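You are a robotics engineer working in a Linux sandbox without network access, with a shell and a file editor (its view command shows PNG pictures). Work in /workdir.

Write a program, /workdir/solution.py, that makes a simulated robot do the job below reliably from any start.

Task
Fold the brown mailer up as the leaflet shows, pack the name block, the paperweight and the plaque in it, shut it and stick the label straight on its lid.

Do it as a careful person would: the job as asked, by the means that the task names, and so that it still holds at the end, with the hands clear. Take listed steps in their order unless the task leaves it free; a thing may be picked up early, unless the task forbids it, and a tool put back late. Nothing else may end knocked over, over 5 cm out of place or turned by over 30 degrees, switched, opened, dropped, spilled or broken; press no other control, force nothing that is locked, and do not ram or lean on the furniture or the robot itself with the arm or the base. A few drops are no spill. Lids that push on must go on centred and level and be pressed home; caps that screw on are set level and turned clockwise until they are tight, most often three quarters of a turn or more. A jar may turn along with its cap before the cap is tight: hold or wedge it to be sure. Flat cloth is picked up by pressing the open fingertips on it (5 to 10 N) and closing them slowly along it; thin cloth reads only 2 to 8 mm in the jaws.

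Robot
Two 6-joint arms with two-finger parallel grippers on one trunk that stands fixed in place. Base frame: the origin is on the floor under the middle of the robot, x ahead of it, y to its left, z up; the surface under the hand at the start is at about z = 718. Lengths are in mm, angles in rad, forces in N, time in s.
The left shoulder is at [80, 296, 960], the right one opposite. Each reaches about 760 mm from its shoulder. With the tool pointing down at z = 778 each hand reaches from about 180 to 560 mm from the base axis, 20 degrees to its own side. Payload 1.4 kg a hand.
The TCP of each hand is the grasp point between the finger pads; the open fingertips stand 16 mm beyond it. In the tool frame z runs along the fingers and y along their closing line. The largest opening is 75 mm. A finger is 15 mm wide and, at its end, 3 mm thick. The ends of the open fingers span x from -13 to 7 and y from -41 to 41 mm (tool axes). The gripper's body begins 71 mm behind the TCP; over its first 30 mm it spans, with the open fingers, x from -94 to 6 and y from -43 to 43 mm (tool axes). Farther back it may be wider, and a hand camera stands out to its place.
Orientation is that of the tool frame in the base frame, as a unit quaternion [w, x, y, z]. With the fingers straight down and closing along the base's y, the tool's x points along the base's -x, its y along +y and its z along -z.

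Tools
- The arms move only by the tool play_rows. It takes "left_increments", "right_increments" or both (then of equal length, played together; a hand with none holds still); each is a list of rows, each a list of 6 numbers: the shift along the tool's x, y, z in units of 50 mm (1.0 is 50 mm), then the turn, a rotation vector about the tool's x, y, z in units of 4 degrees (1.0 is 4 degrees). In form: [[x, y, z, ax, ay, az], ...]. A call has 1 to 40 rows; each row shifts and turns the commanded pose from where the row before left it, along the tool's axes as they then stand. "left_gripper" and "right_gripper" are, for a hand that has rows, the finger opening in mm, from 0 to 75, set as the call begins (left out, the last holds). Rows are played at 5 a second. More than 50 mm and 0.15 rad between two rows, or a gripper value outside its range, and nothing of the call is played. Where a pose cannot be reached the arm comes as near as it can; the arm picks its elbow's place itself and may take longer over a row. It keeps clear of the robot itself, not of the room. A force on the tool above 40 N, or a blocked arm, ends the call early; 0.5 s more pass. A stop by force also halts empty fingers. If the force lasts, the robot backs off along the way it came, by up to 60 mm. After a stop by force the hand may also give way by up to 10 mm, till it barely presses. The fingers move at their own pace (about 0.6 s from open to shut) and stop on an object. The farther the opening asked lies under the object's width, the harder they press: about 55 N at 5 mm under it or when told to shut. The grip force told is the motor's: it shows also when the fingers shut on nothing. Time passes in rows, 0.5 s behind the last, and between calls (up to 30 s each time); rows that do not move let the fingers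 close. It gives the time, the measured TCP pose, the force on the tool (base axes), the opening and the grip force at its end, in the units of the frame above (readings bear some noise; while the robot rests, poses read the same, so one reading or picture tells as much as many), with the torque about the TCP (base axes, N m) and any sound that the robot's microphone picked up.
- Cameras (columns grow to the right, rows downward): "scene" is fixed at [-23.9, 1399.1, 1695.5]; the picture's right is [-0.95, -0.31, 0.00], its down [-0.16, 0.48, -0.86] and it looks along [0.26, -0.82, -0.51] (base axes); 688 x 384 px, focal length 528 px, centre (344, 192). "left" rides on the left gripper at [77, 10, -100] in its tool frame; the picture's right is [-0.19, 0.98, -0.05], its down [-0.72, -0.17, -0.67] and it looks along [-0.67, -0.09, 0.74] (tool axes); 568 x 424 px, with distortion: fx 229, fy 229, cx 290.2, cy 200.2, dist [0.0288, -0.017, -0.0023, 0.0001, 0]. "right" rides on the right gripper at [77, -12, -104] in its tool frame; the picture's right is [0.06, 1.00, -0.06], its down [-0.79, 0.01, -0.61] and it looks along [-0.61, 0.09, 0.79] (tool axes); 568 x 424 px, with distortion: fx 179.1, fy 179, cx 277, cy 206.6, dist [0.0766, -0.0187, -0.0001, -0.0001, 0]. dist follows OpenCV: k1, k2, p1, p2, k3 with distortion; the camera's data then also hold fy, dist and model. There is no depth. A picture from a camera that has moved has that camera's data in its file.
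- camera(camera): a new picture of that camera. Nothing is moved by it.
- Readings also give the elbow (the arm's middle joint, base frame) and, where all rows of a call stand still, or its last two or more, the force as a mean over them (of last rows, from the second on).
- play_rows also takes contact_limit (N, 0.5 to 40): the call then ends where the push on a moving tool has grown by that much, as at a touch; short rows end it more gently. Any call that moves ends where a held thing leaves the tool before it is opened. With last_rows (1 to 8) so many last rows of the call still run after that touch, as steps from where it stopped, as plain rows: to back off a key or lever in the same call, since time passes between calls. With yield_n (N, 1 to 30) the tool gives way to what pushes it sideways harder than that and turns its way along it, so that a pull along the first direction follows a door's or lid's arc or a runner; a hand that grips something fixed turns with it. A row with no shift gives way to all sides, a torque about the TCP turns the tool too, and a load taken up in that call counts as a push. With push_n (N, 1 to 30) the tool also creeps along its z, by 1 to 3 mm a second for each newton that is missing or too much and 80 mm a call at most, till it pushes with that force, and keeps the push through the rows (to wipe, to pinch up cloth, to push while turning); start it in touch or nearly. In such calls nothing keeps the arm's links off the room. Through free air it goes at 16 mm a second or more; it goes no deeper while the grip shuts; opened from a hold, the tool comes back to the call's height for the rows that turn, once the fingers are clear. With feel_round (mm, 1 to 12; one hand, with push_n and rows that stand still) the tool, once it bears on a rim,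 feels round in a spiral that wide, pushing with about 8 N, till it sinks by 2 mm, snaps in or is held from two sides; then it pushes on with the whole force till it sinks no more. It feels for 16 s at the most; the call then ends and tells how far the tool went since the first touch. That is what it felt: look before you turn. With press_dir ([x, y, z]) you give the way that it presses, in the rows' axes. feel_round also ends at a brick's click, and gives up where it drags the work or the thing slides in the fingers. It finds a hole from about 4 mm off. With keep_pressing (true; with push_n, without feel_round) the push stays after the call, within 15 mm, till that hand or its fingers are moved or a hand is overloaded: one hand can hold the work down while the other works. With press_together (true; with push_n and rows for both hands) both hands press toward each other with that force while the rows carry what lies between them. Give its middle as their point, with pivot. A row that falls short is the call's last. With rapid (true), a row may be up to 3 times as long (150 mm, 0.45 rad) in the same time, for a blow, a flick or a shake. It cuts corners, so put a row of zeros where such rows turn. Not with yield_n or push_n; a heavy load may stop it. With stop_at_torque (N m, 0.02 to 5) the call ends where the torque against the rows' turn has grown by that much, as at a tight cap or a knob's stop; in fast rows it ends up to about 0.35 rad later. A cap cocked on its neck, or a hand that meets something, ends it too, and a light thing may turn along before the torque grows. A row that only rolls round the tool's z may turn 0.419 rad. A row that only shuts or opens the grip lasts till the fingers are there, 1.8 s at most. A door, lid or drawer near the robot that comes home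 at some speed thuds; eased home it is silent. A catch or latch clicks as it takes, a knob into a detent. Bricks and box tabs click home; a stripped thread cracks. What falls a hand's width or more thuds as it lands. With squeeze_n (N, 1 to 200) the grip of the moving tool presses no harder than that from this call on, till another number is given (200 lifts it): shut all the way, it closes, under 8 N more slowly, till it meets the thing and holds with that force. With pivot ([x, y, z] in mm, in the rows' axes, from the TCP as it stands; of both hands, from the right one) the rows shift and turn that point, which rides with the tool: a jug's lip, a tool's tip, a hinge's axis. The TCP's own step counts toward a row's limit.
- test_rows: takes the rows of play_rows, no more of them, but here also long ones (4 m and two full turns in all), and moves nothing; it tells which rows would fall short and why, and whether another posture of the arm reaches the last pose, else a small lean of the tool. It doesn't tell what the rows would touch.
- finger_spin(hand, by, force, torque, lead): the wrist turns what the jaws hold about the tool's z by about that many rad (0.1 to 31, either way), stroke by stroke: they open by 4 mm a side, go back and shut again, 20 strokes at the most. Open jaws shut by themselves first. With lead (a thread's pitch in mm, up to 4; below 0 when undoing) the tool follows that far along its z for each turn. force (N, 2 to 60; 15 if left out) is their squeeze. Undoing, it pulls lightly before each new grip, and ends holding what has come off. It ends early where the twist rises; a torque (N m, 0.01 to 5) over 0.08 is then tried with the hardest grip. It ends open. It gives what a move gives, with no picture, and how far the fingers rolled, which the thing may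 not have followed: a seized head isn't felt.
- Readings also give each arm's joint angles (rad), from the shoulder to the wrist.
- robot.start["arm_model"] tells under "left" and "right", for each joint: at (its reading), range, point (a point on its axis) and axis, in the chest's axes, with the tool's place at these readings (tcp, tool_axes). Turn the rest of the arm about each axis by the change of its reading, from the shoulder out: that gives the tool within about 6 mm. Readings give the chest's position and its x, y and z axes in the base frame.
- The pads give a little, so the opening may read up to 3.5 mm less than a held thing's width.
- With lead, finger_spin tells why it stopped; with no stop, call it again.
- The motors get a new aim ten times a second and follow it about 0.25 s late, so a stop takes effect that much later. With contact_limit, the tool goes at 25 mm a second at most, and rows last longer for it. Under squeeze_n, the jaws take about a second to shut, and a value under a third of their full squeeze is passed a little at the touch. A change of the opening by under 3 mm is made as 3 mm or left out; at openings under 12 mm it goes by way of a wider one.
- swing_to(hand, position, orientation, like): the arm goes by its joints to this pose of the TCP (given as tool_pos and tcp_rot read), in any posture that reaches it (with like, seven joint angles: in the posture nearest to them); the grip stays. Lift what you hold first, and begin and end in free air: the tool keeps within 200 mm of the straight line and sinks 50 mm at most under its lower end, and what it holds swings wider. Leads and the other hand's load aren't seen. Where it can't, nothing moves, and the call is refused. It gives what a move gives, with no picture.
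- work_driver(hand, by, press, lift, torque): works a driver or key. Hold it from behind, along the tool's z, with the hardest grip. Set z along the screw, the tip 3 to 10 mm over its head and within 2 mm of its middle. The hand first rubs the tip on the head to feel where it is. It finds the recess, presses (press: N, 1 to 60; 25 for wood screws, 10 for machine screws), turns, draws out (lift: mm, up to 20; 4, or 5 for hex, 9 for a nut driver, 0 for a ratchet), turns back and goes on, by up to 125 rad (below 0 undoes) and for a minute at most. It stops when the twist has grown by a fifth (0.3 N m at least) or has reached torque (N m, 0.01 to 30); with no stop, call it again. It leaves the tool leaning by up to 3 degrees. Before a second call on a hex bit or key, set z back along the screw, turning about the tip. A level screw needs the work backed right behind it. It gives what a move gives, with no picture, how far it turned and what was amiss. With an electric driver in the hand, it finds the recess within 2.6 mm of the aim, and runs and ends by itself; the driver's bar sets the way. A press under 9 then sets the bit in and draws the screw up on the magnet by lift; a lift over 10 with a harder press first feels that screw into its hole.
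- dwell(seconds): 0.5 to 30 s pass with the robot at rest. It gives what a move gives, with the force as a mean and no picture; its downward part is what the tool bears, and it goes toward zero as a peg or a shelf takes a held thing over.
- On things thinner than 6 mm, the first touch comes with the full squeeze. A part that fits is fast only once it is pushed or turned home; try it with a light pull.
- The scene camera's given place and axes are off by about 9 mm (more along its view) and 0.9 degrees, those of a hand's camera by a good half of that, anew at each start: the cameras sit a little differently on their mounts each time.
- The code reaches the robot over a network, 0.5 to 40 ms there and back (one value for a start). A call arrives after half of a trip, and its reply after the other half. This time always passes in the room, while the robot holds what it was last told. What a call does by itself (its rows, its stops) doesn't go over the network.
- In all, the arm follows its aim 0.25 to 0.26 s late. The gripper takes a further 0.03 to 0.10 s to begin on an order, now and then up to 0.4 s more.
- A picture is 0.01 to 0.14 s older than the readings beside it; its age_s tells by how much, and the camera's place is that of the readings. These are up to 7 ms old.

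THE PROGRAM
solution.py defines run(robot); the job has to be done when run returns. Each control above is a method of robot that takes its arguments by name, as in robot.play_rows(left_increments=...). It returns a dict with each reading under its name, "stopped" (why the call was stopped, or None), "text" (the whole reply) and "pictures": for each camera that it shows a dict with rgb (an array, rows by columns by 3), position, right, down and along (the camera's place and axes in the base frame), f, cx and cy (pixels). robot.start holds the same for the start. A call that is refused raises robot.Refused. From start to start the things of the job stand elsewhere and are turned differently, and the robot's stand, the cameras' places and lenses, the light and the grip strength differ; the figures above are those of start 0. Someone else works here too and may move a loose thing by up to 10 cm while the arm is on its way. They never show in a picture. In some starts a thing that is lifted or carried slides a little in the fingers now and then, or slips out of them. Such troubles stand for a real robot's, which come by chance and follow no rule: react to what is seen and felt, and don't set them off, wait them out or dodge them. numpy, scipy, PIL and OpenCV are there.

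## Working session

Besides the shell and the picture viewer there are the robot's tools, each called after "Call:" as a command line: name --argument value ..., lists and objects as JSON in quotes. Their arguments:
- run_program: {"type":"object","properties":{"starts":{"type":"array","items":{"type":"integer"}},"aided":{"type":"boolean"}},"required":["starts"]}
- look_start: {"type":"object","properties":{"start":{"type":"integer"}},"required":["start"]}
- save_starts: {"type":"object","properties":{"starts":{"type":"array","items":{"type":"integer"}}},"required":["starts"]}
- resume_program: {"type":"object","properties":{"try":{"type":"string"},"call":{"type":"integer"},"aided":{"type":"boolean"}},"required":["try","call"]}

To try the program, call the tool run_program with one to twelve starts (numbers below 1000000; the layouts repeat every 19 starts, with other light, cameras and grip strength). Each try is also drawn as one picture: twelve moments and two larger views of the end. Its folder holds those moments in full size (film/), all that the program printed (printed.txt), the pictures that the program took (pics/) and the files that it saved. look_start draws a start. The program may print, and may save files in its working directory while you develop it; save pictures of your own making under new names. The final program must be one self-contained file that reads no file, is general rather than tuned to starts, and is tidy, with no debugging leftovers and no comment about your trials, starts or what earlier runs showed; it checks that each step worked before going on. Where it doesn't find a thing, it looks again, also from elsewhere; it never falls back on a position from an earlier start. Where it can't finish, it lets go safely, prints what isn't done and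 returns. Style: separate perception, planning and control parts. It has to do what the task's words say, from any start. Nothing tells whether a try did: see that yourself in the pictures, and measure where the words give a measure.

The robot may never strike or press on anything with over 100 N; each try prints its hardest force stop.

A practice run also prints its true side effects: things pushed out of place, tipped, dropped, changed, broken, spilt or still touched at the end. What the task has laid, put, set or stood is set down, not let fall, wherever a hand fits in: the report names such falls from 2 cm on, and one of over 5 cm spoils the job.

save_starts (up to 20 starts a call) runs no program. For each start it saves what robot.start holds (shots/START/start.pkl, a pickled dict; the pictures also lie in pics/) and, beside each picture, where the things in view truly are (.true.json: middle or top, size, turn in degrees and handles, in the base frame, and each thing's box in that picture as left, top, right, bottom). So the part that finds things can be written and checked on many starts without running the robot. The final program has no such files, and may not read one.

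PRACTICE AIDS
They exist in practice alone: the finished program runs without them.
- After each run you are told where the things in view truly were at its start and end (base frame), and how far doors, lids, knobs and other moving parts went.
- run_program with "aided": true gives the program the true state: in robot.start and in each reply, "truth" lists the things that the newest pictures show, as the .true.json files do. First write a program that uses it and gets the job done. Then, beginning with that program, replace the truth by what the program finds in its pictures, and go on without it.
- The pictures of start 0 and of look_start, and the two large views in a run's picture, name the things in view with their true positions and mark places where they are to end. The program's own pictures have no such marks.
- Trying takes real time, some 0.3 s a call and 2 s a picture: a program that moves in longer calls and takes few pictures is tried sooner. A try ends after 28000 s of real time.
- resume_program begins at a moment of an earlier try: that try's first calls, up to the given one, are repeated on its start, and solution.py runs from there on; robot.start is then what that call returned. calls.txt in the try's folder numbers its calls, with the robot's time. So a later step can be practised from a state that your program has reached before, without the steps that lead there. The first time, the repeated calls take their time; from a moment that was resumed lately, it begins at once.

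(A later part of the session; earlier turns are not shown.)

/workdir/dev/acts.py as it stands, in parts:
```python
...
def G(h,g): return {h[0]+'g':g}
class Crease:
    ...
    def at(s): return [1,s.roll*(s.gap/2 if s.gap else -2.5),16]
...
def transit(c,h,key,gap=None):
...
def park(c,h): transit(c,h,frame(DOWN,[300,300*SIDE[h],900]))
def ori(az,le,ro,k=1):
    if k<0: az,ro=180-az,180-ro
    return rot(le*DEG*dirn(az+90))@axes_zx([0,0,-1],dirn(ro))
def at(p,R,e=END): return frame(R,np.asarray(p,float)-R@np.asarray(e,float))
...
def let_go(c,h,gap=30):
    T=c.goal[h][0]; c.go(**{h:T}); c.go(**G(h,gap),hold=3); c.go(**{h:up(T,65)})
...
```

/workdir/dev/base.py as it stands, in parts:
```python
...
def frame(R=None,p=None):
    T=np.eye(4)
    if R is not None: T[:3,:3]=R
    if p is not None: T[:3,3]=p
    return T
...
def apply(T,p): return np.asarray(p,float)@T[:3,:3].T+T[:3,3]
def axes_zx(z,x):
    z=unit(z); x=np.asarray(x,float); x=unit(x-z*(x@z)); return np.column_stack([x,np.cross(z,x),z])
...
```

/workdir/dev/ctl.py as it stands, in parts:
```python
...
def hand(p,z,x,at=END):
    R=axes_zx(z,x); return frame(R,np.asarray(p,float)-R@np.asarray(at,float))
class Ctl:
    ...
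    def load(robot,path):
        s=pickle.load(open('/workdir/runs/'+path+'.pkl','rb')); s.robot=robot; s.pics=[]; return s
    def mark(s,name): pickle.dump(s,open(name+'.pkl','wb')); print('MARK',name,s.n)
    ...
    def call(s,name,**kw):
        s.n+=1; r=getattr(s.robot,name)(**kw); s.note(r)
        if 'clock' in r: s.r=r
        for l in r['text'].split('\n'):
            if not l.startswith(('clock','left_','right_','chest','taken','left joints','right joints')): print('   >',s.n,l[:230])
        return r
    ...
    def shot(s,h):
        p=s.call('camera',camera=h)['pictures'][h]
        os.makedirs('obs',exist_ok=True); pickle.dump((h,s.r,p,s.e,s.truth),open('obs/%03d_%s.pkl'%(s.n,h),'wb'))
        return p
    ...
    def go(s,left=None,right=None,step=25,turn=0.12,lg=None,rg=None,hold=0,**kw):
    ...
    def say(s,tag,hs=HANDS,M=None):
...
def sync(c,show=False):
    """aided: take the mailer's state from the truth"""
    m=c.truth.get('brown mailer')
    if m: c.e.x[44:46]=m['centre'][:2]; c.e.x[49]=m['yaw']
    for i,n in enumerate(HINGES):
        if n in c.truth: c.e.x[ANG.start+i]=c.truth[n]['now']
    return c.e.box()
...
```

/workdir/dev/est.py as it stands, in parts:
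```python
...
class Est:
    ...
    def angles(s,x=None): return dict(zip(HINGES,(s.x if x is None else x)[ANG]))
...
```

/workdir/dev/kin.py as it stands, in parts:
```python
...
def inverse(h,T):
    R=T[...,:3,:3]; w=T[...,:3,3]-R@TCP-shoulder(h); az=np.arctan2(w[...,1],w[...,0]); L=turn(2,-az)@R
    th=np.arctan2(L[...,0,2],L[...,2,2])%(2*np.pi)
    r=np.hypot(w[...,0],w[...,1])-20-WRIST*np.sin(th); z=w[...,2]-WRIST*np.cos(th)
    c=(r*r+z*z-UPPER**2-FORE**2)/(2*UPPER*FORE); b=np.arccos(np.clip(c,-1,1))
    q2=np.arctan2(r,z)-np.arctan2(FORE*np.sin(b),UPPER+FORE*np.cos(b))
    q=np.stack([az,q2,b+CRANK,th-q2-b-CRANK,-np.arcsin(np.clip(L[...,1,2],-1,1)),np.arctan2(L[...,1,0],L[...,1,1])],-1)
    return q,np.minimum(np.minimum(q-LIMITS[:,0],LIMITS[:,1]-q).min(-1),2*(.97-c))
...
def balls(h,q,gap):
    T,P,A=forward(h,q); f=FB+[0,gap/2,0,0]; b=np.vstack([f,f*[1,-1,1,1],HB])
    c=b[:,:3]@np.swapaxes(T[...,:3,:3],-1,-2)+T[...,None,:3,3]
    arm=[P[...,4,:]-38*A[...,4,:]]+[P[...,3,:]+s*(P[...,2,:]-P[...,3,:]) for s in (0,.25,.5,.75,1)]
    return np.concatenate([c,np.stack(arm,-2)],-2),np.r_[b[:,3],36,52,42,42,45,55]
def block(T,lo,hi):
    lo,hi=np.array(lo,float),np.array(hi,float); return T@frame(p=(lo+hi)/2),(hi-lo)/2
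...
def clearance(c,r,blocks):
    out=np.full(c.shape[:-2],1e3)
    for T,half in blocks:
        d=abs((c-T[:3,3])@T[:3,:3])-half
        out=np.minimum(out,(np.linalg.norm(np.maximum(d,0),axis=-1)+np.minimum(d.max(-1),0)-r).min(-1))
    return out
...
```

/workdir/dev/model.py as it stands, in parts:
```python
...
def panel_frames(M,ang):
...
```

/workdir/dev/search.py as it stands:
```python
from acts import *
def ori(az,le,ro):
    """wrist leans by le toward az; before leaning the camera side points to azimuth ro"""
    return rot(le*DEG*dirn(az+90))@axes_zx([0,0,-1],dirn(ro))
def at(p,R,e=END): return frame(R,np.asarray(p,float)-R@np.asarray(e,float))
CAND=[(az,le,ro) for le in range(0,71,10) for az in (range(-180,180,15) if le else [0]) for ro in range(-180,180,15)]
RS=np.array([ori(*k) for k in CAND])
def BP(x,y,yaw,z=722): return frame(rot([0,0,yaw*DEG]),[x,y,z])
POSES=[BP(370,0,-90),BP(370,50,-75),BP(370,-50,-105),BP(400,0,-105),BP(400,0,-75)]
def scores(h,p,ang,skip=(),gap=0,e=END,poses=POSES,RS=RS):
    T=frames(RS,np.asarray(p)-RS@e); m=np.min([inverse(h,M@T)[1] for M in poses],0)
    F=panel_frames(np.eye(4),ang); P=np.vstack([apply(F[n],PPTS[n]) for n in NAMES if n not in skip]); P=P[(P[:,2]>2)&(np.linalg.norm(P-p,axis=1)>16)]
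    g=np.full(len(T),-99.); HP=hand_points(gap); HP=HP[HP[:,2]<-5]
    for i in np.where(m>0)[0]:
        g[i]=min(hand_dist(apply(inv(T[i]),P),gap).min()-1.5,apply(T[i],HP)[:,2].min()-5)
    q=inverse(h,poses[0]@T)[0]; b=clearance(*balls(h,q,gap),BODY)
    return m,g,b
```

View /workdir/v/a.png

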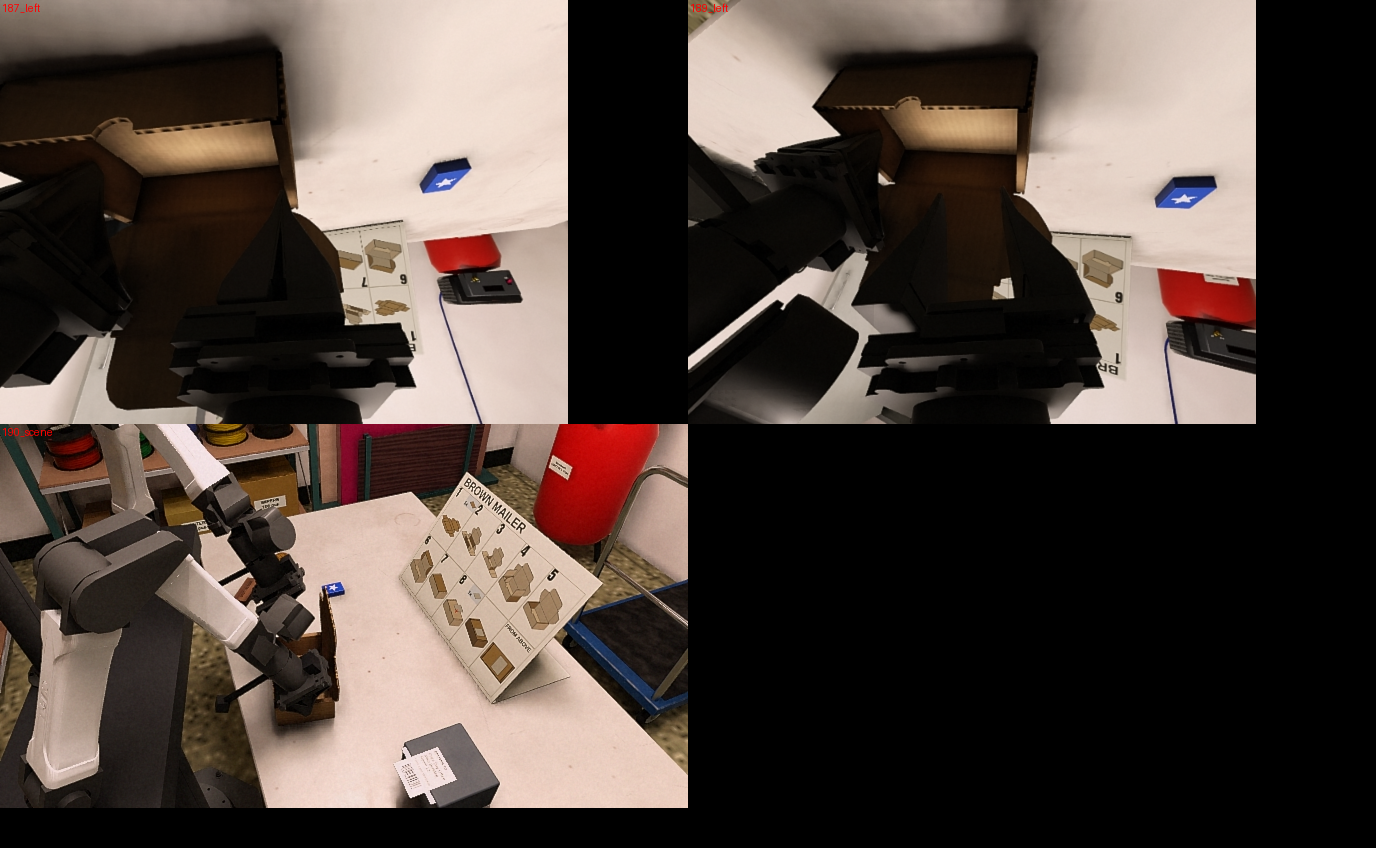

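```bash
cd /workdir && tail -5 runs/063_start8/calls.txt | cut -c1-100; cat > /tmp/s2.py <<'EOF'
import sys; sys.path.insert(0,'/workdir/dev')
from search import *
def tuck_key(lid,t,beta,sx,k=1,r=26,x=58):
    F=panel_frames(np.eye(4),{'back':90,'lid':lid,'tuck':t})['tuck']
    z=np.array([-k*np.cos(beta*DEG),-np.sin(beta*DEG),0]); xx=sx*np.array([-k*np.sin(beta*DEG),np.cos(beta*DEG),0])
    return F@hand([k*x,212+r,0],z,xx)
for pose in [(370,0,-90),(370,0,-110),(400,0,-120),(400,50,-135)]:
  M=BP(*pose); print(pose)
  for sx in (1,-1):
    for beta in (-20,0,20,40,60,90):
        seq=[(0,t) for t in (0,30,60,90,120,150,175)]+[(l,112) for l in (20,40,60,70)]
        T=np.array([M@tuck_key(l,t,beta,sx) for l,t in seq]); q,m=inverse('right',T)
        b=clearance(*balls('right',q,0),BODY+[block(M,[-900,-900,-100],[900,900,-1.5])])
        print(' ',sx,beta,' '.join('%5.2f'%v for v in m),'|',' '.join('%3.0f'%v for v in b))
EOF
python /tmp/s2.py
```

```text
145 352.2 s play_rows
146 352.2 s camera
147 354.0 s play_rows
148 354.0 s camera
149 354.1 s camera
(370, 0, -90)
  1 -20 -1.08 -1.25 -1.70 -1.06  0.08  0.27  0.36  0.20  0.28  0.38  0.44 | -33 -34   6  86 101  79  72  85  54  20   3
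  1 0 -1.08 -0.56 -0.04  0.06  0.07  0.07  0.05 -0.06 -0.23 -0.42 -0.51 |  87  83  91 108  78  39  25  53  13 -26 -43
  1 20  0.07  0.16  0.31 -0.17 -0.62 -0.95 -1.17 -0.89 -1.21 -1.45 -1.54 | 123 117 111  92  59   7 -11  29 -20 -62 -79
  1 40  0.18  0.21  0.32 -0.40 -0.93 -1.18 -1.31 -1.19 -1.42 -1.57 -1.63 | 158 151  85  32  24 -42 -71 -11 -67 -84 -67
  1 60  0.15  0.15  0.26 -0.56 -1.12 -1.28 -1.29 -1.34 -1.49 -1.54 -1.54 | 185 180  83 -14  -5 -90 -78 -50 -85 -87 -74
  1 90 -0.01 -0.09 -0.01 -0.46 -1.27 -1.33 -0.97 -1.46 -1.52 -1.38 -1.98 | 186 180  98 -41 -44 -67 -86 -97 -88 -87 -79
  -1 -20 -1.15 -1.69 -1.23 -0.55  0.15  0.03  0.06  0.01 -0.08 -0.08 -0.05 |  40  39  55  86  85  72  70  72  47  18   2
  -1 0  0.13  0.09 -0.09 -0.26 -0.32 -0.56 -1.00 -0.48 -0.59 -0.94 -1.05 |  77  84  84  68  65  38  34  45  12 -19 -34
  -1 20  0.38  0.51  0.32 -0.47 -0.88 -1.02 -1.07 -1.09 -1.23 -1.29 -1.30 | 123 124  72  12  22 -47 -82 -13 -71 -78 -79
  -1 40  0.73  0.73  0.30 -0.58 -1.05 -1.14 -1.11 -1.22 -1.31 -1.31 -1.29 | 174 168  78 -26  -6 -95 -67 -51 -81 -82 -79
  -1 60  0.61  0.90  0.41 -0.48 -1.07 -1.15 -1.00 -1.24 -1.30 -1.23 -1.02 | 185 180  94 -41 -28 -76 -85 -80 -86 -81 -72
  -1 90  0.12  0.87  0.72 -0.15 -1.07 -1.10 -0.91 -1.26 -1.27 -1.05 -2.06 | 186 180  98 -31 -50 -73 -86 -101 -88 -83 -87
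(370, 0, -110)
  1 -20 -1.01 -0.99 -0.86 -0.02  0.23  0.44  0.57  0.35  0.43  0.27  0.09 | -10  -8  21 107 101  79  72  85  54  20   3
  1 0 -1.08 -0.56 -0.29 -0.25 -0.23 -0.22 -0.24 -0.37 -0.56 -0.77 -0.86 |  54  62  69  70  70  39  25  35   2 -26 -43
  1 20 -0.56 -0.23 -0.07 -0.50 -0.81 -0.99 -1.09 -1.03 -1.24 -1.35 -1.37 |  99  65  30  10  17   7 -11  -8 -22 -62 -79
  1 40 -0.32 -0.17  0.11 -0.69 -1.14 -1.31 -1.38 -1.34 -1.48 -1.54 -1.55 | 154 111  38 -34 -20 -31 -59 -35 -55 -99 -77
  1 60 -0.27 -0.25 -0.03 -0.65 -1.29 -1.42 -1.45 -1.47 -1.56 -1.56 -1.56 | 173 131  68 -46 -35 -87 -82 -53 -87 -87 -80
  1 90 -0.38 -0.57 -0.67 -0.30 -1.57 -1.49 -1.34 -1.67 -1.61 -1.43 -1.97 | 186 146  83 -46 -66 -71 -87 -92 -88 -87 -78
  -1 -20 -1.00 -1.11 -1.04 -0.35 -0.62 -0.97 -0.62 -0.77 -1.05 -0.85 -0.72 |  40  52  61  47  70  72  70  36   3 -20 -27
  -1 0 -0.00 -0.14 -0.37 -0.59 -0.67 -0.62 -1.00 -0.82 -0.92 -0.94 -1.05 |  77  47  13  -9  -2  21  34 -24 -34 -34 -34
  -1 20  0.61  0.34  0.05 -0.70 -1.02 -1.07 -1.04 -1.15 -1.21 -1.20 -1.17 | 123 106  35 -44 -32 -31 -59 -46 -56 -100 -80
  -1 40  0.92  0.55  0.26 -0.57 -1.09 -1.18 -1.16 -1.22 -1.28 -1.25 -1.22 | 167 144  67 -46 -41 -88 -78 -50 -87 -85 -79
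  -1 60  0.85  0.85  0.52 -0.33 -1.10 -1.19 -1.13 -1.25 -1.28 -1.20 -1.11 | 185 145  82 -46 -36 -76 -90 -87 -86 -78 -81
  -1 90  0.19  0.65  0.51  0.02 -1.26 -1.12 -0.95 -1.33 -1.16 -1.07 -2.08 | 186 166  92 -23 -67 -81 -82 -92 -88 -90 -90
(400, 0, -120)
  1 -20 -0.94 -0.97 -0.67 -0.07  0.38  0.59  0.52  0.52  0.41  0.22  0.06 |  -3   3  37 106 101  79  72  85  54  20   3
  1 0 -1.08 -0.56 -0.34 -0.30 -0.27 -0.26 -0.28 -0.40 -0.57 -0.74 -0.81 |  42  50  56  58  57  39  25  26  -4 -26 -43
  1 20 -0.73 -0.34 -0.13 -0.52 -0.80 -0.96 -1.02 -0.99 -1.17 -1.25 -1.26 |  80  53  22   3   9   7 -11 -13 -25 -62 -79
  1 40 -0.52 -0.31  0.02 -0.61 -1.09 -1.27 -1.32 -1.27 -1.40 -1.44 -1.44 | 153 106  38 -32 -19 -28 -54 -32 -54 -100 -83
  1 60 -0.47 -0.42 -0.17 -0.49 -1.24 -1.39 -1.41 -1.41 -1.49 -1.48 -1.46 | 173 134  72 -44 -23 -88 -84 -57 -85 -88 -83
  1 90 -0.54 -0.76 -0.98 -0.42 -1.61 -1.45 -1.27 -1.64 -1.52 -1.16 -2.00 | 186 156  95  15 -70 -74 -87 -91 -88 -82 -82
  -1 -20 -0.91 -0.95 -0.82 -0.39 -0.34 -0.96 -0.81 -0.54 -0.86 -1.01 -0.87 |  40  47  41  35  45  53  54  17  -9 -25 -30
  -1 0 -0.03 -0.16 -0.37 -0.58 -0.67 -0.65 -1.00 -0.79 -0.87 -0.94 -1.05 |  69  42   9 -13  -7  14  34 -26 -35 -34 -34
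  -1 20  0.56  0.35  0.08 -0.59 -0.93 -1.01 -0.98 -1.04 -1.11 -1.10 -1.08 | 123 103  35 -39 -28 -28 -53 -40 -54 -100 -84
  -1 40  0.90  0.60  0.38 -0.41 -0.98 -1.11 -1.10 -1.11 -1.18 -1.15 -1.12 | 162 142  71 -44 -27 -87 -82 -52 -87 -87 -79
  -1 60  0.90  0.95  0.69 -0.18 -1.03 -1.13 -1.06 -1.17 -1.18 -1.08 -0.97 | 185 145  93 -34 -41 -74 -91 -91 -86 -79 -78
  -1 90  0.13  0.50  0.49 -0.80 -1.23 -0.85 -0.94 -1.19 -0.99 -1.05 -2.12 | 186 174 103  60 -70 -89 -89 -91 -75 -83 -84
(400, 50, -135)
  1 -20 -1.02 -0.84 -0.63 -0.25  0.19  0.45  0.43  0.24  0.28  0.23  0.19 |   4  15  52  61  71  79  72  51  39  11  -7
  1 0 -1.08 -0.56 -0.47 -0.44 -0.40 -0.38 -0.37 -0.44 -0.50 -0.57 -0.60 |  -5   0   4   6   6   5   2 -15 -35 -49 -54
  1 20 -1.02 -0.56 -0.14 -0.50 -0.79 -0.96 -1.00 -0.89 -1.01 -1.06 -1.06 |  39  23  -4 -31 -28 -18 -11 -42 -50 -62 -79
  1 40 -0.97 -0.69 -0.25 -0.38 -1.03 -1.24 -1.28 -1.17 -1.26 -1.27 -1.25 | 112  87  39 -46 -39 -30 -48 -47 -60 -100 -86
  1 60 -0.95 -0.91 -0.77 -0.17 -1.34 -1.38 -1.38 -1.42 -1.39 -1.32 -1.28 | 138 104  58 -46 -36 -95 -86 -74 -77 -87 -84
  1 90 -0.96 -0.91 -0.47 -0.80 -1.57 -1.89 -1.15 -1.80 -2.04 -2.08 -1.14 | 186 138  84  18 -60 -84 -87 -96 -78 -91 -83
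  -1 -20 -0.88 -0.85 -0.71 -0.48 -0.23 -0.64 -1.07 -0.28 -0.59 -0.89 -1.04 |  -5  -7 -10 -11  -7  -1   2 -24 -41 -51 -54
  -1 0 -0.09 -0.16 -0.31 -0.47 -0.59 -0.65 -1.00 -0.62 -0.67 -0.94 -1.05 |  38  21  -8 -40 -37 -24  -9 -49 -55 -55 -52
  -1 20  0.48  0.43  0.24 -0.30 -0.72 -0.90 -0.96 -0.80 -0.89 -1.03 -0.99 | 107  93  34 -46 -43 -28 -47 -52 -56 -99 -86
  -1 40  0.84  0.77  0.65 -0.09 -0.83 -1.01 -1.03 -0.95 -0.99 -1.05 -0.97 | 114  97  67 -45 -31 -91 -86 -63 -80 -87 -79
  -1 60  0.97  1.01  0.47  0.09 -1.04 -1.03 -0.99 -1.05 -1.04 -0.99 -0.97 | 145 111  73 -25 -61 -68 -91 -98 -86 -79 -80
  -1 90  0.04  0.07 -0.30 -1.22 -2.04 -2.24 -1.13 -2.09 -2.16 -2.19 -1.96 | 186 156  90  -2 -42 -88 -84 -76 -79 -79 -80
```

```bash
cd /workdir && cat >> dev/acts.py <<'EOF'
def tuck_key(M,k,lid,t,pitch=None,beta=45,r=26,x=45,gap=0):
    """gap>0: the upper finger's tip lies on the tuck's outer face"""
    fr=lambda t:panel_frames(np.eye(4),{'back':89,'lid':lid,'tuck':t})['tuck']
    z=np.array([-k*np.cos(beta*DEG),-np.sin(beta*DEG),0]); xx=np.array([k*np.sin(beta*DEG),-np.cos(beta*DEG),0])
    R=fr(t if pitch is None else pitch-lid)[:3,:3]@axes_zx(z,xx); s=-np.sign(axes_zx(z,xx)[2,1])
    return M@at(apply(fr(t),[k*x,212+r,-2.5*(gap>0)]),R,[1,s*gap/2,16])
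EOF
cat > solution.py <<'EOF'
import sys,time; sys.path.insert(0,'/workdir/dev')
from acts import *
def run(robot):
    c=Ctl.load(robot,'063_start8/two'); M=sync(c); h='left'; k=-1
    K=lambda *a,**kw:tuck_key(M,k,*a,**kw)
    transit(c,h,K(-3,0)@frame(p=[0,0,-50]),30); c.go(left=K(-3,0)); c.go(lg=0,hold=4,squeeze_n=30); c.say('grip')
    for l,t in [(-5,30),(-10,60),(-15,80),(-25,90),(-35,100)]:
        c.go(left=K(l,t),hold=1); c.say('t%d'%t,h)
    c.mark('t100')
    for g in (15,30,45): c.go(left=K(-30,100,60,r=32,gap=g),lg=g); c.say('g',h)
    for t in (115,130,145,160,175):
        c.go(left=K(-25,t,55,r=36,gap=45),hold=1); c.say('t%d'%t,h)
    c.shot('left'); c.call('dwell',seconds=8)
    c.go(left=[K(-25,t,55,r=36,gap=45) for t in range(160,50,-15)],hold=2); c.say('off',h); c.mark('tuck')
EOF
```

```text
(no output)
```

Call:
resume_program --try "063_start8" --call 146 --aided true

```text
start 8: the program ran to its end; ended at 388 s after 19 calls; force stops 0; side effects: prize box lid is still touched; prize box right side is still touched; prize box right inner is still touched; picture: runs/064_start8/film.png
truly, at the start (base frame, mm): brown mailer middle [458.0, 58.0, 726.0], turned 168.0 degrees; name block middle [267.0, 302.0, 733.0], turned 65.0 degrees; brown mailer inside top [457.0, 54.0, 727.0], turned 168.0 degrees; paperweight middle [361.0, 422.0, 732.0], turned -68.0 degrees; plaque middle [478.0, 274.0, 732.0], turned -171.0 degrees; label middle [549.0, -261.0, 800.0], turned -78.0 degrees; brown mailer right lid wing middle [330.0, -80.0, 726.0], turned to 0.0 degrees (shut 90.0, open 0.0); brown mailer right back ear middle [335.0, 2.0, 726.0], turned to 0.0 degrees (shut 90.0, open 0.0); brown mailer lid middle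 [425.0, -99.0, 726.0], turned to -0.0 degrees (shut 90.0, open 0.0); brown mailer back wall middle [441.0, -21.0, 726.0], turned to -0.0 degrees (shut 90.0, open 0.0); brown mailer right front ear middle [368.0, 158.0, 726.0], turned to -0.0 degrees (shut 90.0, open 0.0); brown mailer tuck flap middle [410.0, -173.0, 726.0], turned to -0.0 degrees (shut 90.0, open 0.0); brown mailer right outer wall middle [344.0, 82.0, 726.0], turned to -0.0 degrees (shut 90.0, open 0.0); brown mailer right wall top middle [314.0, 88.0, 726.0], turned to 0.0 degrees (shut 90.0, open 0.0); brown mailer right inner wall middle [284.0, 94.0, 726.0], turned to 0.0 degrees (shut 90.0, open 0.0); brown mailer left lid wing middle [520.0, -119.0, 726.0], turned to 0.0 degrees (shut 90.0, open 0.0)
truly, at the end (base frame, mm): brown mailer middle [379.0, -4.0, 726.0], turned -91.0 degrees; name block middle [267.0, 302.0, 733.0], turned 65.0 degrees; brown mailer inside top [383.0, -4.0, 727.0], turned -91.0 degrees; plaque middle [478.0, 274.0, 732.0], turned -171.0 degrees; label middle [549.0, -261.0, 800.0], turned -78.0 degrees; brown mailer right outer wall middle [377.0, -92.0, 754.0], turned to 90.0 degrees (shut 90.0, open 0.0); brown mailer right inner wall middle [377.0, -85.0, 753.0], turned to 86.8 degrees (shut 90.0, open 0.0); brown mailer right wall top middle [377.0, -88.0, 781.0], turned to 93.7 degrees (shut 90.0, open 0.0); brown mailer right front ear middle [347.0, -88.0, 752.0], turned to 89.5 degrees (shut 90.0, open 0.0); brown mailer right back ear middle [408.0, -89.0, 752.0], turned to 89.5 degrees (shut 90.0, open 0.0); brown mailer tuck flap middle [423.0, -4.0, 901.0], turned to 48.1 degrees (shut 90.0, open 0.0); brown mailer left lid wing middle [438.0,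 92.0, 833.0], turned to -0.0 degrees (shut 90.0, open 0.0); brown mailer lid middle [436.0, -5.0, 833.0], turned to -3.4 degrees (shut 90.0, open 0.0); brown mailer right lid wing middle [435.0, -102.0, 833.0], turned to 0.0 degrees (shut 90.0, open 0.0); brown mailer front wall middle [325.0, -3.0, 753.0], turned to 89.4 degrees (shut 90.0, open 0.0); brown mailer back wall middle [432.0, -5.0, 753.0], turned to 89.4 degrees (shut 90.0, open 0.0)
truly, parts that move: brown mailer right lid wing turns from 90 (shut) to 0 (open) degrees: 0 at the start, 0 to 0 on the way, 0 at the end; brown mailer right back ear turns from 90 (shut) to 0 (open) degrees: 0 at the start, 0 to 90 on the way, 89.5 at the end; brown mailer lid turns from 90 (shut) to 0 (open) degrees: -0 at the start, -29.9 to 8 on the way, -3.4 at the end; brown mailer back wall turns from 90 (shut) to 0 (open) degrees: -0 at the start, -0 to 89.4 on the way, 89.4 at the end; brown mailer right front ear turns from 90 (shut) to 0 (open) degrees: -0 at the start, -0 to 90 on the way, 89.5 at the end; brown mailer tuck flap turns from 90 (shut) to 0 (open) degrees: -0 at the start, -1.4 to 98.5 on the way, 48.1 at the end; brown mailer right outer wall turns from 90 (shut) to 0 (open) degrees: -0 at the start, -0 to 90.4 on the way, 90 at the end; brown mailer right wall top turns from 90 (shut) to 0 (open) degrees: 0 at the start, 0 to 93.7 on the way, 93.7 at the end
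149 grip: l[-45.1 66.3 181.2] d[0.1 -2.8 3] F[-0 -0 1] g2 r[84.9 1.4 23.4] d[-3.4 -1.4 1.6] F[-0 0 6] g9 box[-0 1 0] -90 t0 front=89 back=89 lid=-4
150 t30: l[-45 51.9 179.5] d[-0 2.8 2.1] F[-0 1 3] g2 box[-1 1 0] -90 t0 lid=-3 tuck=26
151 t60: l[-44.1 55.3 173.5] d[-0.9 -0.7 0.1] F[-4 -1 4] g2 box[-1 1 0] -90 t0 lid=-9 tuck=59
152 t80: l[-44.2 61.2 169.2] d[-0.8 -1.6 -3.3] F[-2 -1 4] g2 box[-0 1 0] -90 t0 lid=-13 tuck=80
153 t90: l[-44.1 78.5 164] d[-0.9 -2.1 -4.6] F[-4 -4 4] g2 box[-0 2 0] -91 t0 back=87 lid=-21 tuck=88
154 t100: l[-42 95.1 155.9] d[-3 -3.2 -5.7] F[-4 -4 3] g2 box[-0 3 0] -91 t0 lid=-30 tuck=98
MARK t100 154
155 g: l[-42.2 77.3 155.4] d[-2.8 -2.4 -4.3] F[0 1 2] g16 box[-0 3 0] -91 t0 lid=-11 tuck=71
156 g: l[-41.7 74.5 151] d[-3.3 -3.4 -6.4] F[-0 0 3] g30 box[-0 3 0] -91 t0 lid=-9 tuck=63
157 g: l[-42.2 71.2 144.2] d[-2.8 -4 -6] F[-0 -0 3] g45 box[-0 3 0] -91 t0 lid=-6 tuck=57
158 t115: l[-42.8 55.4 137.2] d[-2.2 -4.7 -4.2] F[0 2 -2] g45 box[-0 3 0] -91 t0 lid=0 tuck=53
159 t130: l[-41.8 58.1 133.7] d[-3.2 -7 -10.2] F[-2 -1 4] g45 box[-0 3 0] -91 t0
160 t145: l[-40.8 63 130.4] d[-4.2 -9.1 -15.8] F[-3 -4 7] g46 box[-0 3 0] -91 t0 lid=2
161 t160: l[-37.4 67.8 129.7] d[-7.6 -8.9 -23.1] F[-5 -7 11] g46 box[3 6 0] -92 t0 lid=5 tuck=54
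162 t175: l[-32.5 75.1 129.3] d[-12.5 -9.1 -29.1] F[-5 -8 14] g47 box[5 10 0] -94 t0 lid=8 tuck=56
165 off: l[-45.7 72.7 161.8] d[0.7 -1.3 0.8] F[1 -1 -2] g45 box[2 5 0] -91 t0 lid=-3 tuck=48
MARK tuck 165
```

```bash
cd /workdir && cat > solution.py <<'EOF'
import sys,time; sys.path.insert(0,'/workdir/dev')
from acts import *
def run(robot):
    c=Ctl.load(robot,'063_start8/two'); M=sync(c); h='left'; k=-1
    def K(l,t,pitch=None,gap=0,F=0,r=33):
        a=(l+t)*DEG
        return tuck_key(M,k,l,t,pitch,r=r,gap=gap),M[:3,:3]@[0,-F*np.cos(a),-F*np.sin(a)]
    transit(c,h,K(-3,0)[0]@frame(p=[0,0,-45]),30); c.go(left=K(-3,0)); c.go(lg=0,hold=4,squeeze_n=30); c.say('grip')
    c.go(left=[K(-5,30),K(-10,60,F=2),K(-15,85,F=6)],hold=1); c.say('t85',h)
    for g,l,t in ((12,-12,100),(22,-8,115)): c.go(left=K(l,t,65,g,6),lg=g,hold=1); c.say('g',h)
    for t in (130,145,160,175):
        c.go(left=K(-8,t,55,22,6),hold=1); c.say('t%d'%t,h)
    c.shot('left'); c.call('dwell',seconds=8); c.say('held',h); c.mark('over')
    for t in range(160,50,-25): c.go(left=K(-8,t,55,22)); c.say('off',h)
    c.mark('tuck')
EOF
```

```text
(no output)
```

Call:
resume_program --try "063_start8" --call 146 --aided true

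```text
start 8: the program ran to its end; ended at 384 s after 17 calls; force stops 0; side effects: prize box right side is still touched; prize box right inner is still touched; picture: runs/065_start8/film.png
truly, at the start (base frame, mm): brown mailer middle [458.0, 58.0, 726.0], turned 168.0 degrees; name block middle [267.0, 302.0, 733.0], turned 65.0 degrees; brown mailer inside top [457.0, 54.0, 727.0], turned 168.0 degrees; paperweight middle [361.0, 422.0, 732.0], turned -68.0 degrees; plaque middle [478.0, 274.0, 732.0], turned -171.0 degrees; label middle [549.0, -261.0, 800.0], turned -78.0 degrees; brown mailer right lid wing middle [330.0, -80.0, 726.0], turned to 0.0 degrees (shut 90.0, open 0.0); brown mailer right back ear middle [335.0, 2.0, 726.0], turned to 0.0 degrees (shut 90.0, open 0.0); brown mailer lid middle [425.0, -99.0, 726.0], turned to -0.0 degrees (shut 90.0, open 0.0); brown mailer back wall middle [441.0, -21.0, 726.0], turned to -0.0 degrees (shut 90.0, open 0.0); brown mailer right front ear middle [368.0, 158.0, 726.0], turned to -0.0 degrees (shut 90.0, open 0.0); brown mailer tuck flap middle [410.0, -173.0, 726.0], turned to -0.0 degrees (shut 90.0, open 0.0); brown mailer right outer wall middle [344.0, 82.0, 726.0], turned to -0.0 degrees (shut 90.0, open 0.0); brown mailer right wall top middle [314.0, 88.0, 726.0], turned to 0.0 degrees (shut 90.0, open 0.0); brown mailer right inner wall middle [284.0, 94.0, 726.0], turned to 0.0 degrees (shut 90.0, open 0.0); brown mailer left lid wing middle [520.0, -119.0, 726.0], turned to 0.0 degrees (shut 90.0, open 0.0)
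truly, at the end (base frame, mm): brown mailer middle [375.0, -2.0, 726.0], turned -90.0 degrees; name block middle [267.0, 302.0, 733.0], turned 65.0 degrees; brown mailer inside top [379.0, -2.0, 727.0], turned -90.0 degrees; paperweight middle [361.0, 422.0, 732.0], turned -68.0 degrees; plaque middle [478.0, 274.0, 732.0], turned -171.0 degrees; label middle [549.0, -261.0, 800.0], turned -78.0 degrees; brown mailer right outer wall middle [375.0, -90.0, 754.0], turned to 89.9 degrees (shut 90.0, open 0.0); brown mailer right inner wall middle [375.0, -83.0, 753.0], turned to 86.9 degrees (shut 90.0, open 0.0); brown mailer right wall top middle [375.0, -87.0, 781.0], turned to 93.6 degrees (shut 90.0, open 0.0); brown mailer right front ear middle [345.0, -87.0, 752.0], turned to 89.5 degrees (shut 90.0, open 0.0); brown mailer right back ear middle [406.0, -87.0, 752.0], turned to 89.5 degrees (shut 90.0, open 0.0); brown mailer tuck flap middle [424.0, -2.0, 897.0], turned to 62.6 degrees (shut 90.0, open 0.0); brown mailer left lid wing middle [437.0, 95.0, 833.0], turned to -0.0 degrees (shut 90.0, open 0.0); brown mailer lid middle [437.0, -2.0, 832.0], turned to -6.9 degrees (shut 90.0, open 0.0); brown mailer right lid wing middle [437.0, -99.0, 833.0], turned to 0.0 degrees (shut 90.0, open 0.0); brown mailer front wall middle [321.0, -2.0, 753.0], turned to 89.4 degrees (shut 90.0, open 0.0)
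truly, parts that move: brown mailer right lid wing turns from 90 (shut) to 0 (open) degrees: 0 at the start, 0 to 0 on the way, 0 at the end; brown mailer right back ear turns from 90 (shut) to 0 (open) degrees: 0 at the start, 0 to 89.5 on the way, 89.5 at the end; brown mailer lid turns from 90 (shut) to 0 (open) degrees: -0 at the start, -27 to -0 on the way, -6.9 at the end; brown mailer back wall turns from 90 (shut) to 0 (open) degrees: -0 at the start, -0 to 89.2 on the way, 88.9 at the end; brown mailer right front ear turns from 90 (shut) to 0 (open) degrees: -0 at the start, -0 to 89.5 on the way, 89.5 at the end; brown mailer tuck flap turns from 90 (shut) to 0 (open) degrees: -0 at the start, -1.4 to 117.3 on the way, 62.6 at the end; brown mailer right outer wall turns from 90 (shut) to 0 (open) degrees: -0 at the start, -0 to 90 on the way, 89.9 at the end; brown mailer right wall top turns from 90 (shut) to 0 (open) degrees: 0 at the start, 0 to 93.6 on the way, 93.6 at the end
149 grip: l[-45 66.6 188] d[0 -2.6 3.2] F[-0 1 1] g2 r[84.8 1.5 23.3] d[-3.3 -1.5 1.7] F[-1 1 6] g9 box[-0 1 0] -90 t0 front=89 back=89 lid=-4
150 t85: l[-44.8 52.5 166.8] d[-0.2 -0.3 -0.5] F[-3 -0 8] g2 box[-0 1 0] -90 t0 lid=-14 tuck=87
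151 g: l[-45.6 44.1 157.6] d[0.6 -1.8 -2.9] F[-1 0 6] g11 box[-0 1 0] -90 t0 lid=-9 tuck=96
152 g: l[-45.5 39.5 151.4] d[0.5 -6.1 -10.8] F[0 -0 9] g23 box[-0 1 0] -90 t0 lid=-7 tuck=99
153 t130: l[-46.6 48.5 150.2] d[1.6 -13.9 -16.8] F[1 -1 6] g23 box[-0 1 0] -90 t0 lid=-13 tuck=103
154 t145: l[-46.6 56.1 145.4] d[1.6 -16.6 -19.1] F[-0 -1 8] g23 box[-0 1 0] -90 t0 lid=-17 tuck=116
155 t160: l[-46.9 64.2 144.4] d[1.9 -18.2 -23.7] F[-2 -1 6] g23 box[-0 1 0] -90 t0 lid=-21
156 t175: l[-45.9 75.6 145] d[0.9 -21.9 -28.1] F[-2 -1 6] g22 box[-0 1 0] -90 t0 lid=-27 tuck=110
158 held: l[-45.9 75.6 145.1] d[0.9 -21.9 -28.2] F[-1 -1 6] g22 box[-0 1 0] -90 t0
MARK over 158
159 off: l[-43.3 63 147.6] d[-1.7 -17 -27] F[-2 2 3] g23 box[-0 1 0] -90 t0 lid=-21
160 off: l[-43.4 50.6 149.5] d[-1.6 -14.6 -18.5] F[-2 2 2] g22 box[-0 1 0] -90 t0 lid=-14
161 off: l[-43.4 40.3 154.4] d[-1.6 -9 -9.9] F[1 2 -0] g22 box[-0 1 0] -90 t0 lid=-10 tuck=100
162 off: l[-44.8 38.1 164.1] d[-0.2 -5.4 -5.3] F[1 -0 -1] g22 box[-0 1 0] -90 t0 lid=-8 tuck=76
163 off: l[-44.1 40.8 171.4] d[-0.9 -0.7 -0.3] F[-0 -1 -2] g22 box[-0 1 0] -90 t0 tuck=63
MARK tuck 163
```

```bash
cd /workdir && python - <<'EOF'
s=open('solution.py').read()
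s=s.replace("((12,-12,100),(22,-8,115)): c.go(left=K(l,t,65,g,6)","((12,-12,97),(26,-6,107),(45,-4,117)): c.go(left=K(l,t,65,g,7.5)")
s=s.replace("K(-8,t,55,22,6)","K(-6,t,55,45,7.5,36)").replace("K(-8,t,55,22)","K(-8,t,55,45)")
open('solution.py','w').write(s)
EOF
```

```text
(no output)
```

Call:
resume_program --try "063_start8" --call 146 --aided true

```text
start 8: the program ran to its end; ended at 385 s after 18 calls; force stops 0; side effects: prize box right side is still touched; prize box right inner is still touched; picture: runs/066_start8/film.png
truly, at the start (base frame, mm): brown mailer middle [458.0, 58.0, 726.0], turned 168.0 degrees; name block middle [267.0, 302.0, 733.0], turned 65.0 degrees; brown mailer inside top [457.0, 54.0, 727.0], turned 168.0 degrees; paperweight middle [361.0, 422.0, 732.0], turned -68.0 degrees; plaque middle [478.0, 274.0, 732.0], turned -171.0 degrees; label middle [549.0, -261.0, 800.0], turned -78.0 degrees; brown mailer right lid wing middle [330.0, -80.0, 726.0], turned to 0.0 degrees (shut 90.0, open 0.0); brown mailer right back ear middle [335.0, 2.0, 726.0], turned to 0.0 degrees (shut 90.0, open 0.0); brown mailer lid middle [425.0, -99.0, 726.0], turned to -0.0 degrees (shut 90.0, open 0.0); brown mailer back wall middle [441.0, -21.0, 726.0], turned to -0.0 degrees (shut 90.0, open 0.0); brown mailer right front ear middle [368.0, 158.0, 726.0], turned to -0.0 degrees (shut 90.0, open 0.0); brown mailer tuck flap middle [410.0, -173.0, 726.0], turned to -0.0 degrees (shut 90.0, open 0.0); brown mailer right outer wall middle [344.0, 82.0, 726.0], turned to -0.0 degrees (shut 90.0, open 0.0); brown mailer right wall top middle [314.0, 88.0, 726.0], turned to 0.0 degrees (shut 90.0, open 0.0);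 brown mailer right inner wall middle [284.0, 94.0, 726.0], turned to 0.0 degrees (shut 90.0, open 0.0); brown mailer left lid wing middle [520.0, -119.0, 726.0], turned to 0.0 degrees (shut 90.0, open 0.0)
truly, at the end (base frame, mm): brown mailer middle [375.0, -2.0, 726.0], turned -90.0 degrees; name block middle [267.0, 302.0, 733.0], turned 65.0 degrees; brown mailer inside top [379.0, -2.0, 727.0], turned -90.0 degrees; paperweight middle [361.0, 422.0, 732.0], turned -68.0 degrees; plaque middle [478.0, 274.0, 732.0], turned -171.0 degrees; label middle [549.0, -261.0, 800.0], turned -78.0 degrees; brown mailer right outer wall middle [375.0, -90.0, 754.0], turned to 89.9 degrees (shut 90.0, open 0.0); brown mailer right inner wall middle [375.0, -84.0, 753.0], turned to 86.9 degrees (shut 90.0, open 0.0); brown mailer right wall top middle [375.0, -87.0, 781.0], turned to 93.6 degrees (shut 90.0, open 0.0); brown mailer right front ear middle [345.0, -87.0, 752.0], turned to 89.5 degrees (shut 90.0, open 0.0); brown mailer right back ear middle [406.0, -87.0, 752.0], turned to 89.5 degrees (shut 90.0, open 0.0); brown mailer tuck flap middle [424.0, -2.0, 894.0], turned to 72.3 degrees (shut 90.0, open 0.0); brown mailer left lid wing middle [438.0, 95.0, 833.0], turned to -0.0 degrees (shut 90.0, open 0.0); brown mailer lid middle [438.0, -2.0, 832.0], turned to -7.5 degrees (shut 90.0, open 0.0); brown mailer right lid wing middle [438.0, -99.0, 833.0], turned to 0.0 degrees (shut 90.0, open 0.0); brown mailer front wall middle [321.0, -2.0, 753.0], turned to 89.4 degrees (shut 90.0, open 0.0)
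truly, parts that move: brown mailer right lid wing turns from 90 (shut) to 0 (open) degrees: 0 at the start, 0 to 0 on the way, 0 at the end; brown mailer right back ear turns from 90 (shut) to 0 (open) degrees: 0 at the start, 0 to 89.5 on the way, 89.5 at the end; brown mailer lid turns from 90 (shut) to 0 (open) degrees: -0 at the start, -27.3 to -0 on the way, -7.5 at the end; brown mailer back wall turns from 90 (shut) to 0 (open) degrees: -0 at the start, -0 to 89.2 on the way, 88.8 at the end; brown mailer right front ear turns from 90 (shut) to 0 (open) degrees: -0 at the start, -0 to 89.5 on the way, 89.5 at the end; brown mailer tuck flap turns from 90 (shut) to 0 (open) degrees: -0 at the start, -1.4 to 131.4 on the way, 72.3 at the end; brown mailer right outer wall turns from 90 (shut) to 0 (open) degrees: -0 at the start, -0 to 90 on the way, 89.9 at the end; brown mailer right wall top turns from 90 (shut) to 0 (open) degrees: 0 at the start, 0 to 93.6 on the way, 93.6 at the end
149 grip: l[-45.4 66.9 188.5] d[0.4 -3 2.7] F[-1 0 1] g2 r[84.8 1.5 23.3] d[-3.3 -1.5 1.7] F[-1 1 6] g9 box[-0 1 0] -90 t0 front=89 back=89 lid=-5
150 t85: l[-45.8 53 166.5] d[0.8 -0.8 -0.2] F[-1 0 8] g2 box[-0 1 0] -90 t0 lid=-15 tuck=87
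151 g: l[-46.6 42.2 154.3] d[1.6 0.4 2.1] F[-1 0 9] g13 box[-0 1 0] -90 t0 lid=-10 tuck=101
152 g: l[-48.4 33.9 148] d[3.4 -5.4 -5.2] F[1 2 9] g26 box[-0 1 0] -90 t0
153 g: l[-48.8 30.8 139.1] d[3.8 -8.8 -11.3] F[2 2 9] g46 box[-0 1 0] -90 t0
154 t130: l[-48.5 37.5 137.3] d[3.5 -15.3 -15.3] F[0 1 6] g46 box[-0 1 0] -90 t0 lid=-14 tuck=110
155 t145: l[-49.4 45.4 133.1] d[4.4 -17.5 -18.7] F[-1 0 7] g46 box[-0 1 0] -90 t0 lid=-17 tuck=120
156 t160: l[-49.3 55.6 128.8] d[4.3 -20.3 -20.2] F[-1 -1 5] g46 box[-0 1 0] -90 t0 lid=-22 tuck=130
157 t175: l[-48.5 65.9 130.5] d[3.5 -22 -25.7] F[-1 -2 5] g46 box[-0 1 0] -90 t0 back=87 lid=-27 tuck=123
159 held: l[-48.5 66 130.5] d[3.5 -22.1 -25.7] F[-2 -3 5] g46 box[-0 1 0] -90 t0
MARK over 159
160 off: l[-44.1 53.6 128.8] d[-0.9 -14.4 -17.4] F[-2 1 2] g46 box[-0 1 0] -90 t0 lid=-21 tuck=131
161 off: l[-42 37.8 131.9] d[-3 -8.6 -10.3] F[1 2 1] g46 box[-0 1 0] -90 t0 lid=-16 tuck=125
162 off: l[-43.7 29 140.2] d[-1.3 -4.5 -5] F[2 2 -0] g46 box[-0 1 0] -90 t0 lid=-14 tuck=111
163 off: l[-44.6 29 152.3] d[-0.4 -3 -2.9] F[0 -0 -2] g46 box[-0 1 0] -90 t0 lid=-10 tuck=89
164 off: l[-44.9 34.5 159.8] d[-0.1 -1.2 1.9] F[-1 -0 -3] g45 box[-0 1 0] -90 t0 back=89 lid=-8 tuck=72
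MARK tuck 164
```

```bash
cd /workdir && cat >> dev/acts.py <<'EOF'
def wing(c,h,f1=155,hold=8):
    M=sync(c); ang=c.e.angles(); k=-SIDE[h]; name='wing'+'RL'[k<0]
    R=ori(-20,55,-125,k)
    def K(f,r=34,off=5,load=0):
        F=panel_frames(np.eye(4),{**ang,name:f})[name]
        return M@at(apply(F,[k*(77+r),108.5+45,-off]),R),load*(M@F)[:3,2]
    transit(c,h,K(0,38,16),0)
    for fs in ([0,15,30,45],[60,75,90],[105,120,130],[142,f1]):
        c.go(**{h:[K(f,load=min(3.5,f/12)) for f in fs]}); c.say('f%d'%fs[-1],h)
    c.call('dwell',seconds=hold)
    c.go(**{h:[K(f) for f in range(140,45,-15)]}); c.say('off',h)
def hold_front(c,h,x=45,le=35,F=9):
    M=sync(c); k=-SIDE[h]; L=lambda z:M@at([x*k,-53.5,z],ori(0,le,0,k))
    transit(c,h,L(68),30); c.go(**{h:L(27)}); c.go(**G(h,0),hold=4,squeeze_n=40); c.go(**{h:(L(27),-F*Z)}); return c.goal[h]
EOF
cat > solution.py <<'EOF'
import sys,time; sys.path.insert(0,'/workdir/dev')
from acts import *
def run(robot):
    c=Ctl.load(robot,'066_start8/tuck'); M=sync(c); h='left'; k=-1
    F=M@panel_frames(np.eye(4),{'back':89,'lid':-5})['lid']
    R=axes_zx([-k*.3,-1,0],[k,0,0]); s=-np.sign(R[2,1])
    K=lambda d,g:F@at([k*35,212-d,-3],R,[1,s*g/2,16])
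    transit(c,h,K(-35,42),42)
    for d in (-10,0,15,32): c.go(left=K(d,40),hold=1); c.say('d%d'%d,h)
    for g in (28,18,10): c.go(left=K(32,g),lg=g,hold=3,squeeze_n=20); c.say('g%d'%g,h)
    c.call('dwell',seconds=8); c.say('held',h)
    c.go(left=K(32,40),lg=40); c.go(left=K(-40,40),step=12); c.say('off',h); c.mark('tuck')
    wing(c,h); let_go(c,'right'); park(c,'right'); hold_front(c,h); wing(c,'right'); c.mark('wings'); c.shot('scene'); c.shot('right')
EOF
```

```text
(no output)
```

Call:
resume_program --try "066_start8" --call 164 --aided true

```text
start 8: the program crashed; ended at 402 s after 8 calls; force stops 0; side effects: prize box flap is still touched; prize box right side is still touched; prize box right inner is still touched; picture: runs/067_start8/film.png
truly, at the start (base frame, mm): brown mailer middle [458.0, 58.0, 726.0], turned 168.0 degrees; name block middle [267.0, 302.0, 733.0], turned 65.0 degrees; brown mailer inside top [457.0, 54.0, 727.0], turned 168.0 degrees; paperweight middle [361.0, 422.0, 732.0], turned -68.0 degrees; plaque middle [478.0, 274.0, 732.0], turned -171.0 degrees; label middle [549.0, -261.0, 800.0], turned -78.0 degrees; brown mailer right lid wing middle [330.0, -80.0, 726.0], turned to 0.0 degrees (shut 90.0, open 0.0); brown mailer right back ear middle [335.0, 2.0, 726.0], turned to 0.0 degrees (shut 90.0, open 0.0); brown mailer lid middle [425.0, -99.0, 726.0], turned to -0.0 degrees (shut 90.0, open 0.0); brown mailer back wall middle [441.0, -21.0, 726.0], turned to -0.0 degrees (shut 90.0, open 0.0); brown mailer right front ear middle [368.0, 158.0, 726.0], turned to -0.0 degrees (shut 90.0, open 0.0); brown mailer tuck flap middle [410.0, -173.0, 726.0], turned to -0.0 degrees (shut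 90.0, open 0.0); brown mailer right outer wall middle [344.0, 82.0, 726.0], turned to -0.0 degrees (shut 90.0, open 0.0); brown mailer right wall top middle [314.0, 88.0, 726.0], turned to 0.0 degrees (shut 90.0, open 0.0); brown mailer right inner wall middle [284.0, 94.0, 726.0], turned to 0.0 degrees (shut 90.0, open 0.0); brown mailer left lid wing middle [520.0, -119.0, 726.0], turned to 0.0 degrees (shut 90.0, open 0.0)
truly, at the end (base frame, mm): brown mailer middle [375.0, -2.0, 726.0], turned -90.0 degrees; name block middle [267.0, 302.0, 733.0], turned 65.0 degrees; brown mailer inside top [379.0, -2.0, 727.0], turned -90.0 degrees; paperweight middle [361.0, 422.0, 732.0], turned -68.0 degrees; plaque middle [478.0, 274.0, 732.0], turned -171.0 degrees; label middle [549.0, -261.0, 800.0], turned -78.0 degrees; brown mailer right outer wall middle [375.0, -90.0, 754.0], turned to 89.9 degrees (shut 90.0, open 0.0); brown mailer right inner wall middle [375.0, -84.0, 753.0], turned to 86.9 degrees (shut 90.0, open 0.0); brown mailer right wall top middle [375.0, -87.0, 781.0], turned to 93.6 degrees (shut 90.0, open 0.0); brown mailer right front ear middle [345.0, -87.0, 752.0], turned to 89.5 degrees (shut 90.0, open 0.0); brown mailer tuck flap middle [430.0, -2.0, 882.0], turned to 103.0 degrees (shut 90.0, open 0.0); brown mailer lid middle [441.0, -2.0, 831.0], turned to -15.0 degrees (shut 90.0, open 0.0); brown mailer left lid wing middle [442.0, 95.0, 832.0], turned to -0.0 degrees (shut 90.0, open 0.0); brown mailer right lid wing middle [441.0, -99.0, 832.0], turned to 0.0 degrees (shut 90.0, open 0.0); brown mailer front wall middle [321.0, -2.0, 753.0], turned to 89.4 degrees (shut 90.0, open 0.0); brown mailer back wall middle [428.0, -2.0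, 753.0], turned to 90.3 degrees (shut 90.0, open 0.0)
truly, parts that move: brown mailer right lid wing turns from 90 (shut) to 0 (open) degrees: 0 at the start, 0 to 0 on the way, 0 at the end; brown mailer right back ear turns from 90 (shut) to 0 (open) degrees: 0 at the start, 0 to 0 on the way, 0 at the end; brown mailer lid turns from 90 (shut) to 0 (open) degrees: -0 at the start, -27.3 to -0 on the way, -15 at the end; brown mailer back wall turns from 90 (shut) to 0 (open) degrees: -0 at the start, -0 to 90.3 on the way, 90.3 at the end; brown mailer right front ear turns from 90 (shut) to 0 (open) degrees: -0 at the start, -0 to 89.5 on the way, 89.5 at the end; brown mailer tuck flap turns from 90 (shut) to 0 (open) degrees: -0 at the start, -1.4 to 131.4 on the way, 103 at the end; brown mailer right outer wall turns from 90 (shut) to 0 (open) degrees: -0 at the start, -0 to 90 on the way, 89.9 at the end; brown mailer right wall top turns from 90 (shut) to 0 (open) degrees: 0 at the start, 0 to 93.6 on the way, 93.6 at the end
167 d-10: l[-33.5 48.8 168.4] d[-1.5 0.6 1.2] F[2 4 1] g42 box[-0 0 0] -90 t0 tuck=86
168 d0: l[-32.9 48.6 162.3] d[-2.1 -0.2 -2.6] F[1 4 6] g42 box[-0 0 0] -90 t0 tuck=93
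   > 169 left hand out of reach, approached as far as the arm can: row 1 (row 1: the arm would meet the other arm; short by 16.0 mm and 0.0 rad)
169 d15: l[-32.9 48.6 162.3] d[0 0 0] F[1 4 6] g42 box[-0 0 0] -90 t0
   > 170 left hand out of reach, approached as far as the arm can: row 1 (row 1: the arm would meet the other arm; short by 17.0 mm and 0.0 rad)
170 d32: l[-32.9 48.6 162.3] d[0 0 0] F[2 5 7] g42 box[-0 0 0] -90 t0
   > 171 left hand out of reach, approached as far as the arm can: row 1 (row 1: the arm would meet the other arm; short by 18.0 mm and 0.017 rad)
171 g28: l[-32.7 50 162] d[0 0 0] F[-2 -3 2] g28 box[-0 0 0] -90 t0 lid=-6 tuck=91
   > 172 left hand out of reach, approached as far as the arm can: row 2 (row 2: the arm would meet the other arm; short by 17.0 mm and 0.0 rad)
Traceback (most recent call last):
  File "solution.py", line 10, in run
    for g in (28,18,10): c.go(left=K(32,g),lg=g,hold=3,squeeze_n=20); c.say('g%d'%g,h)
                         ~~~~^^^^^^^^^^^^^^^^^^^^^^^^^^^^^^^^^^^^^^^
  File "/workdir/dev/ctl.py", line 82, in go
    if s.fails>3: raise RuntimeError('stopped')
                  ^^^^^^^^^^^^^^^^^^^^^^^^^^^^^
RuntimeError: stopped
```

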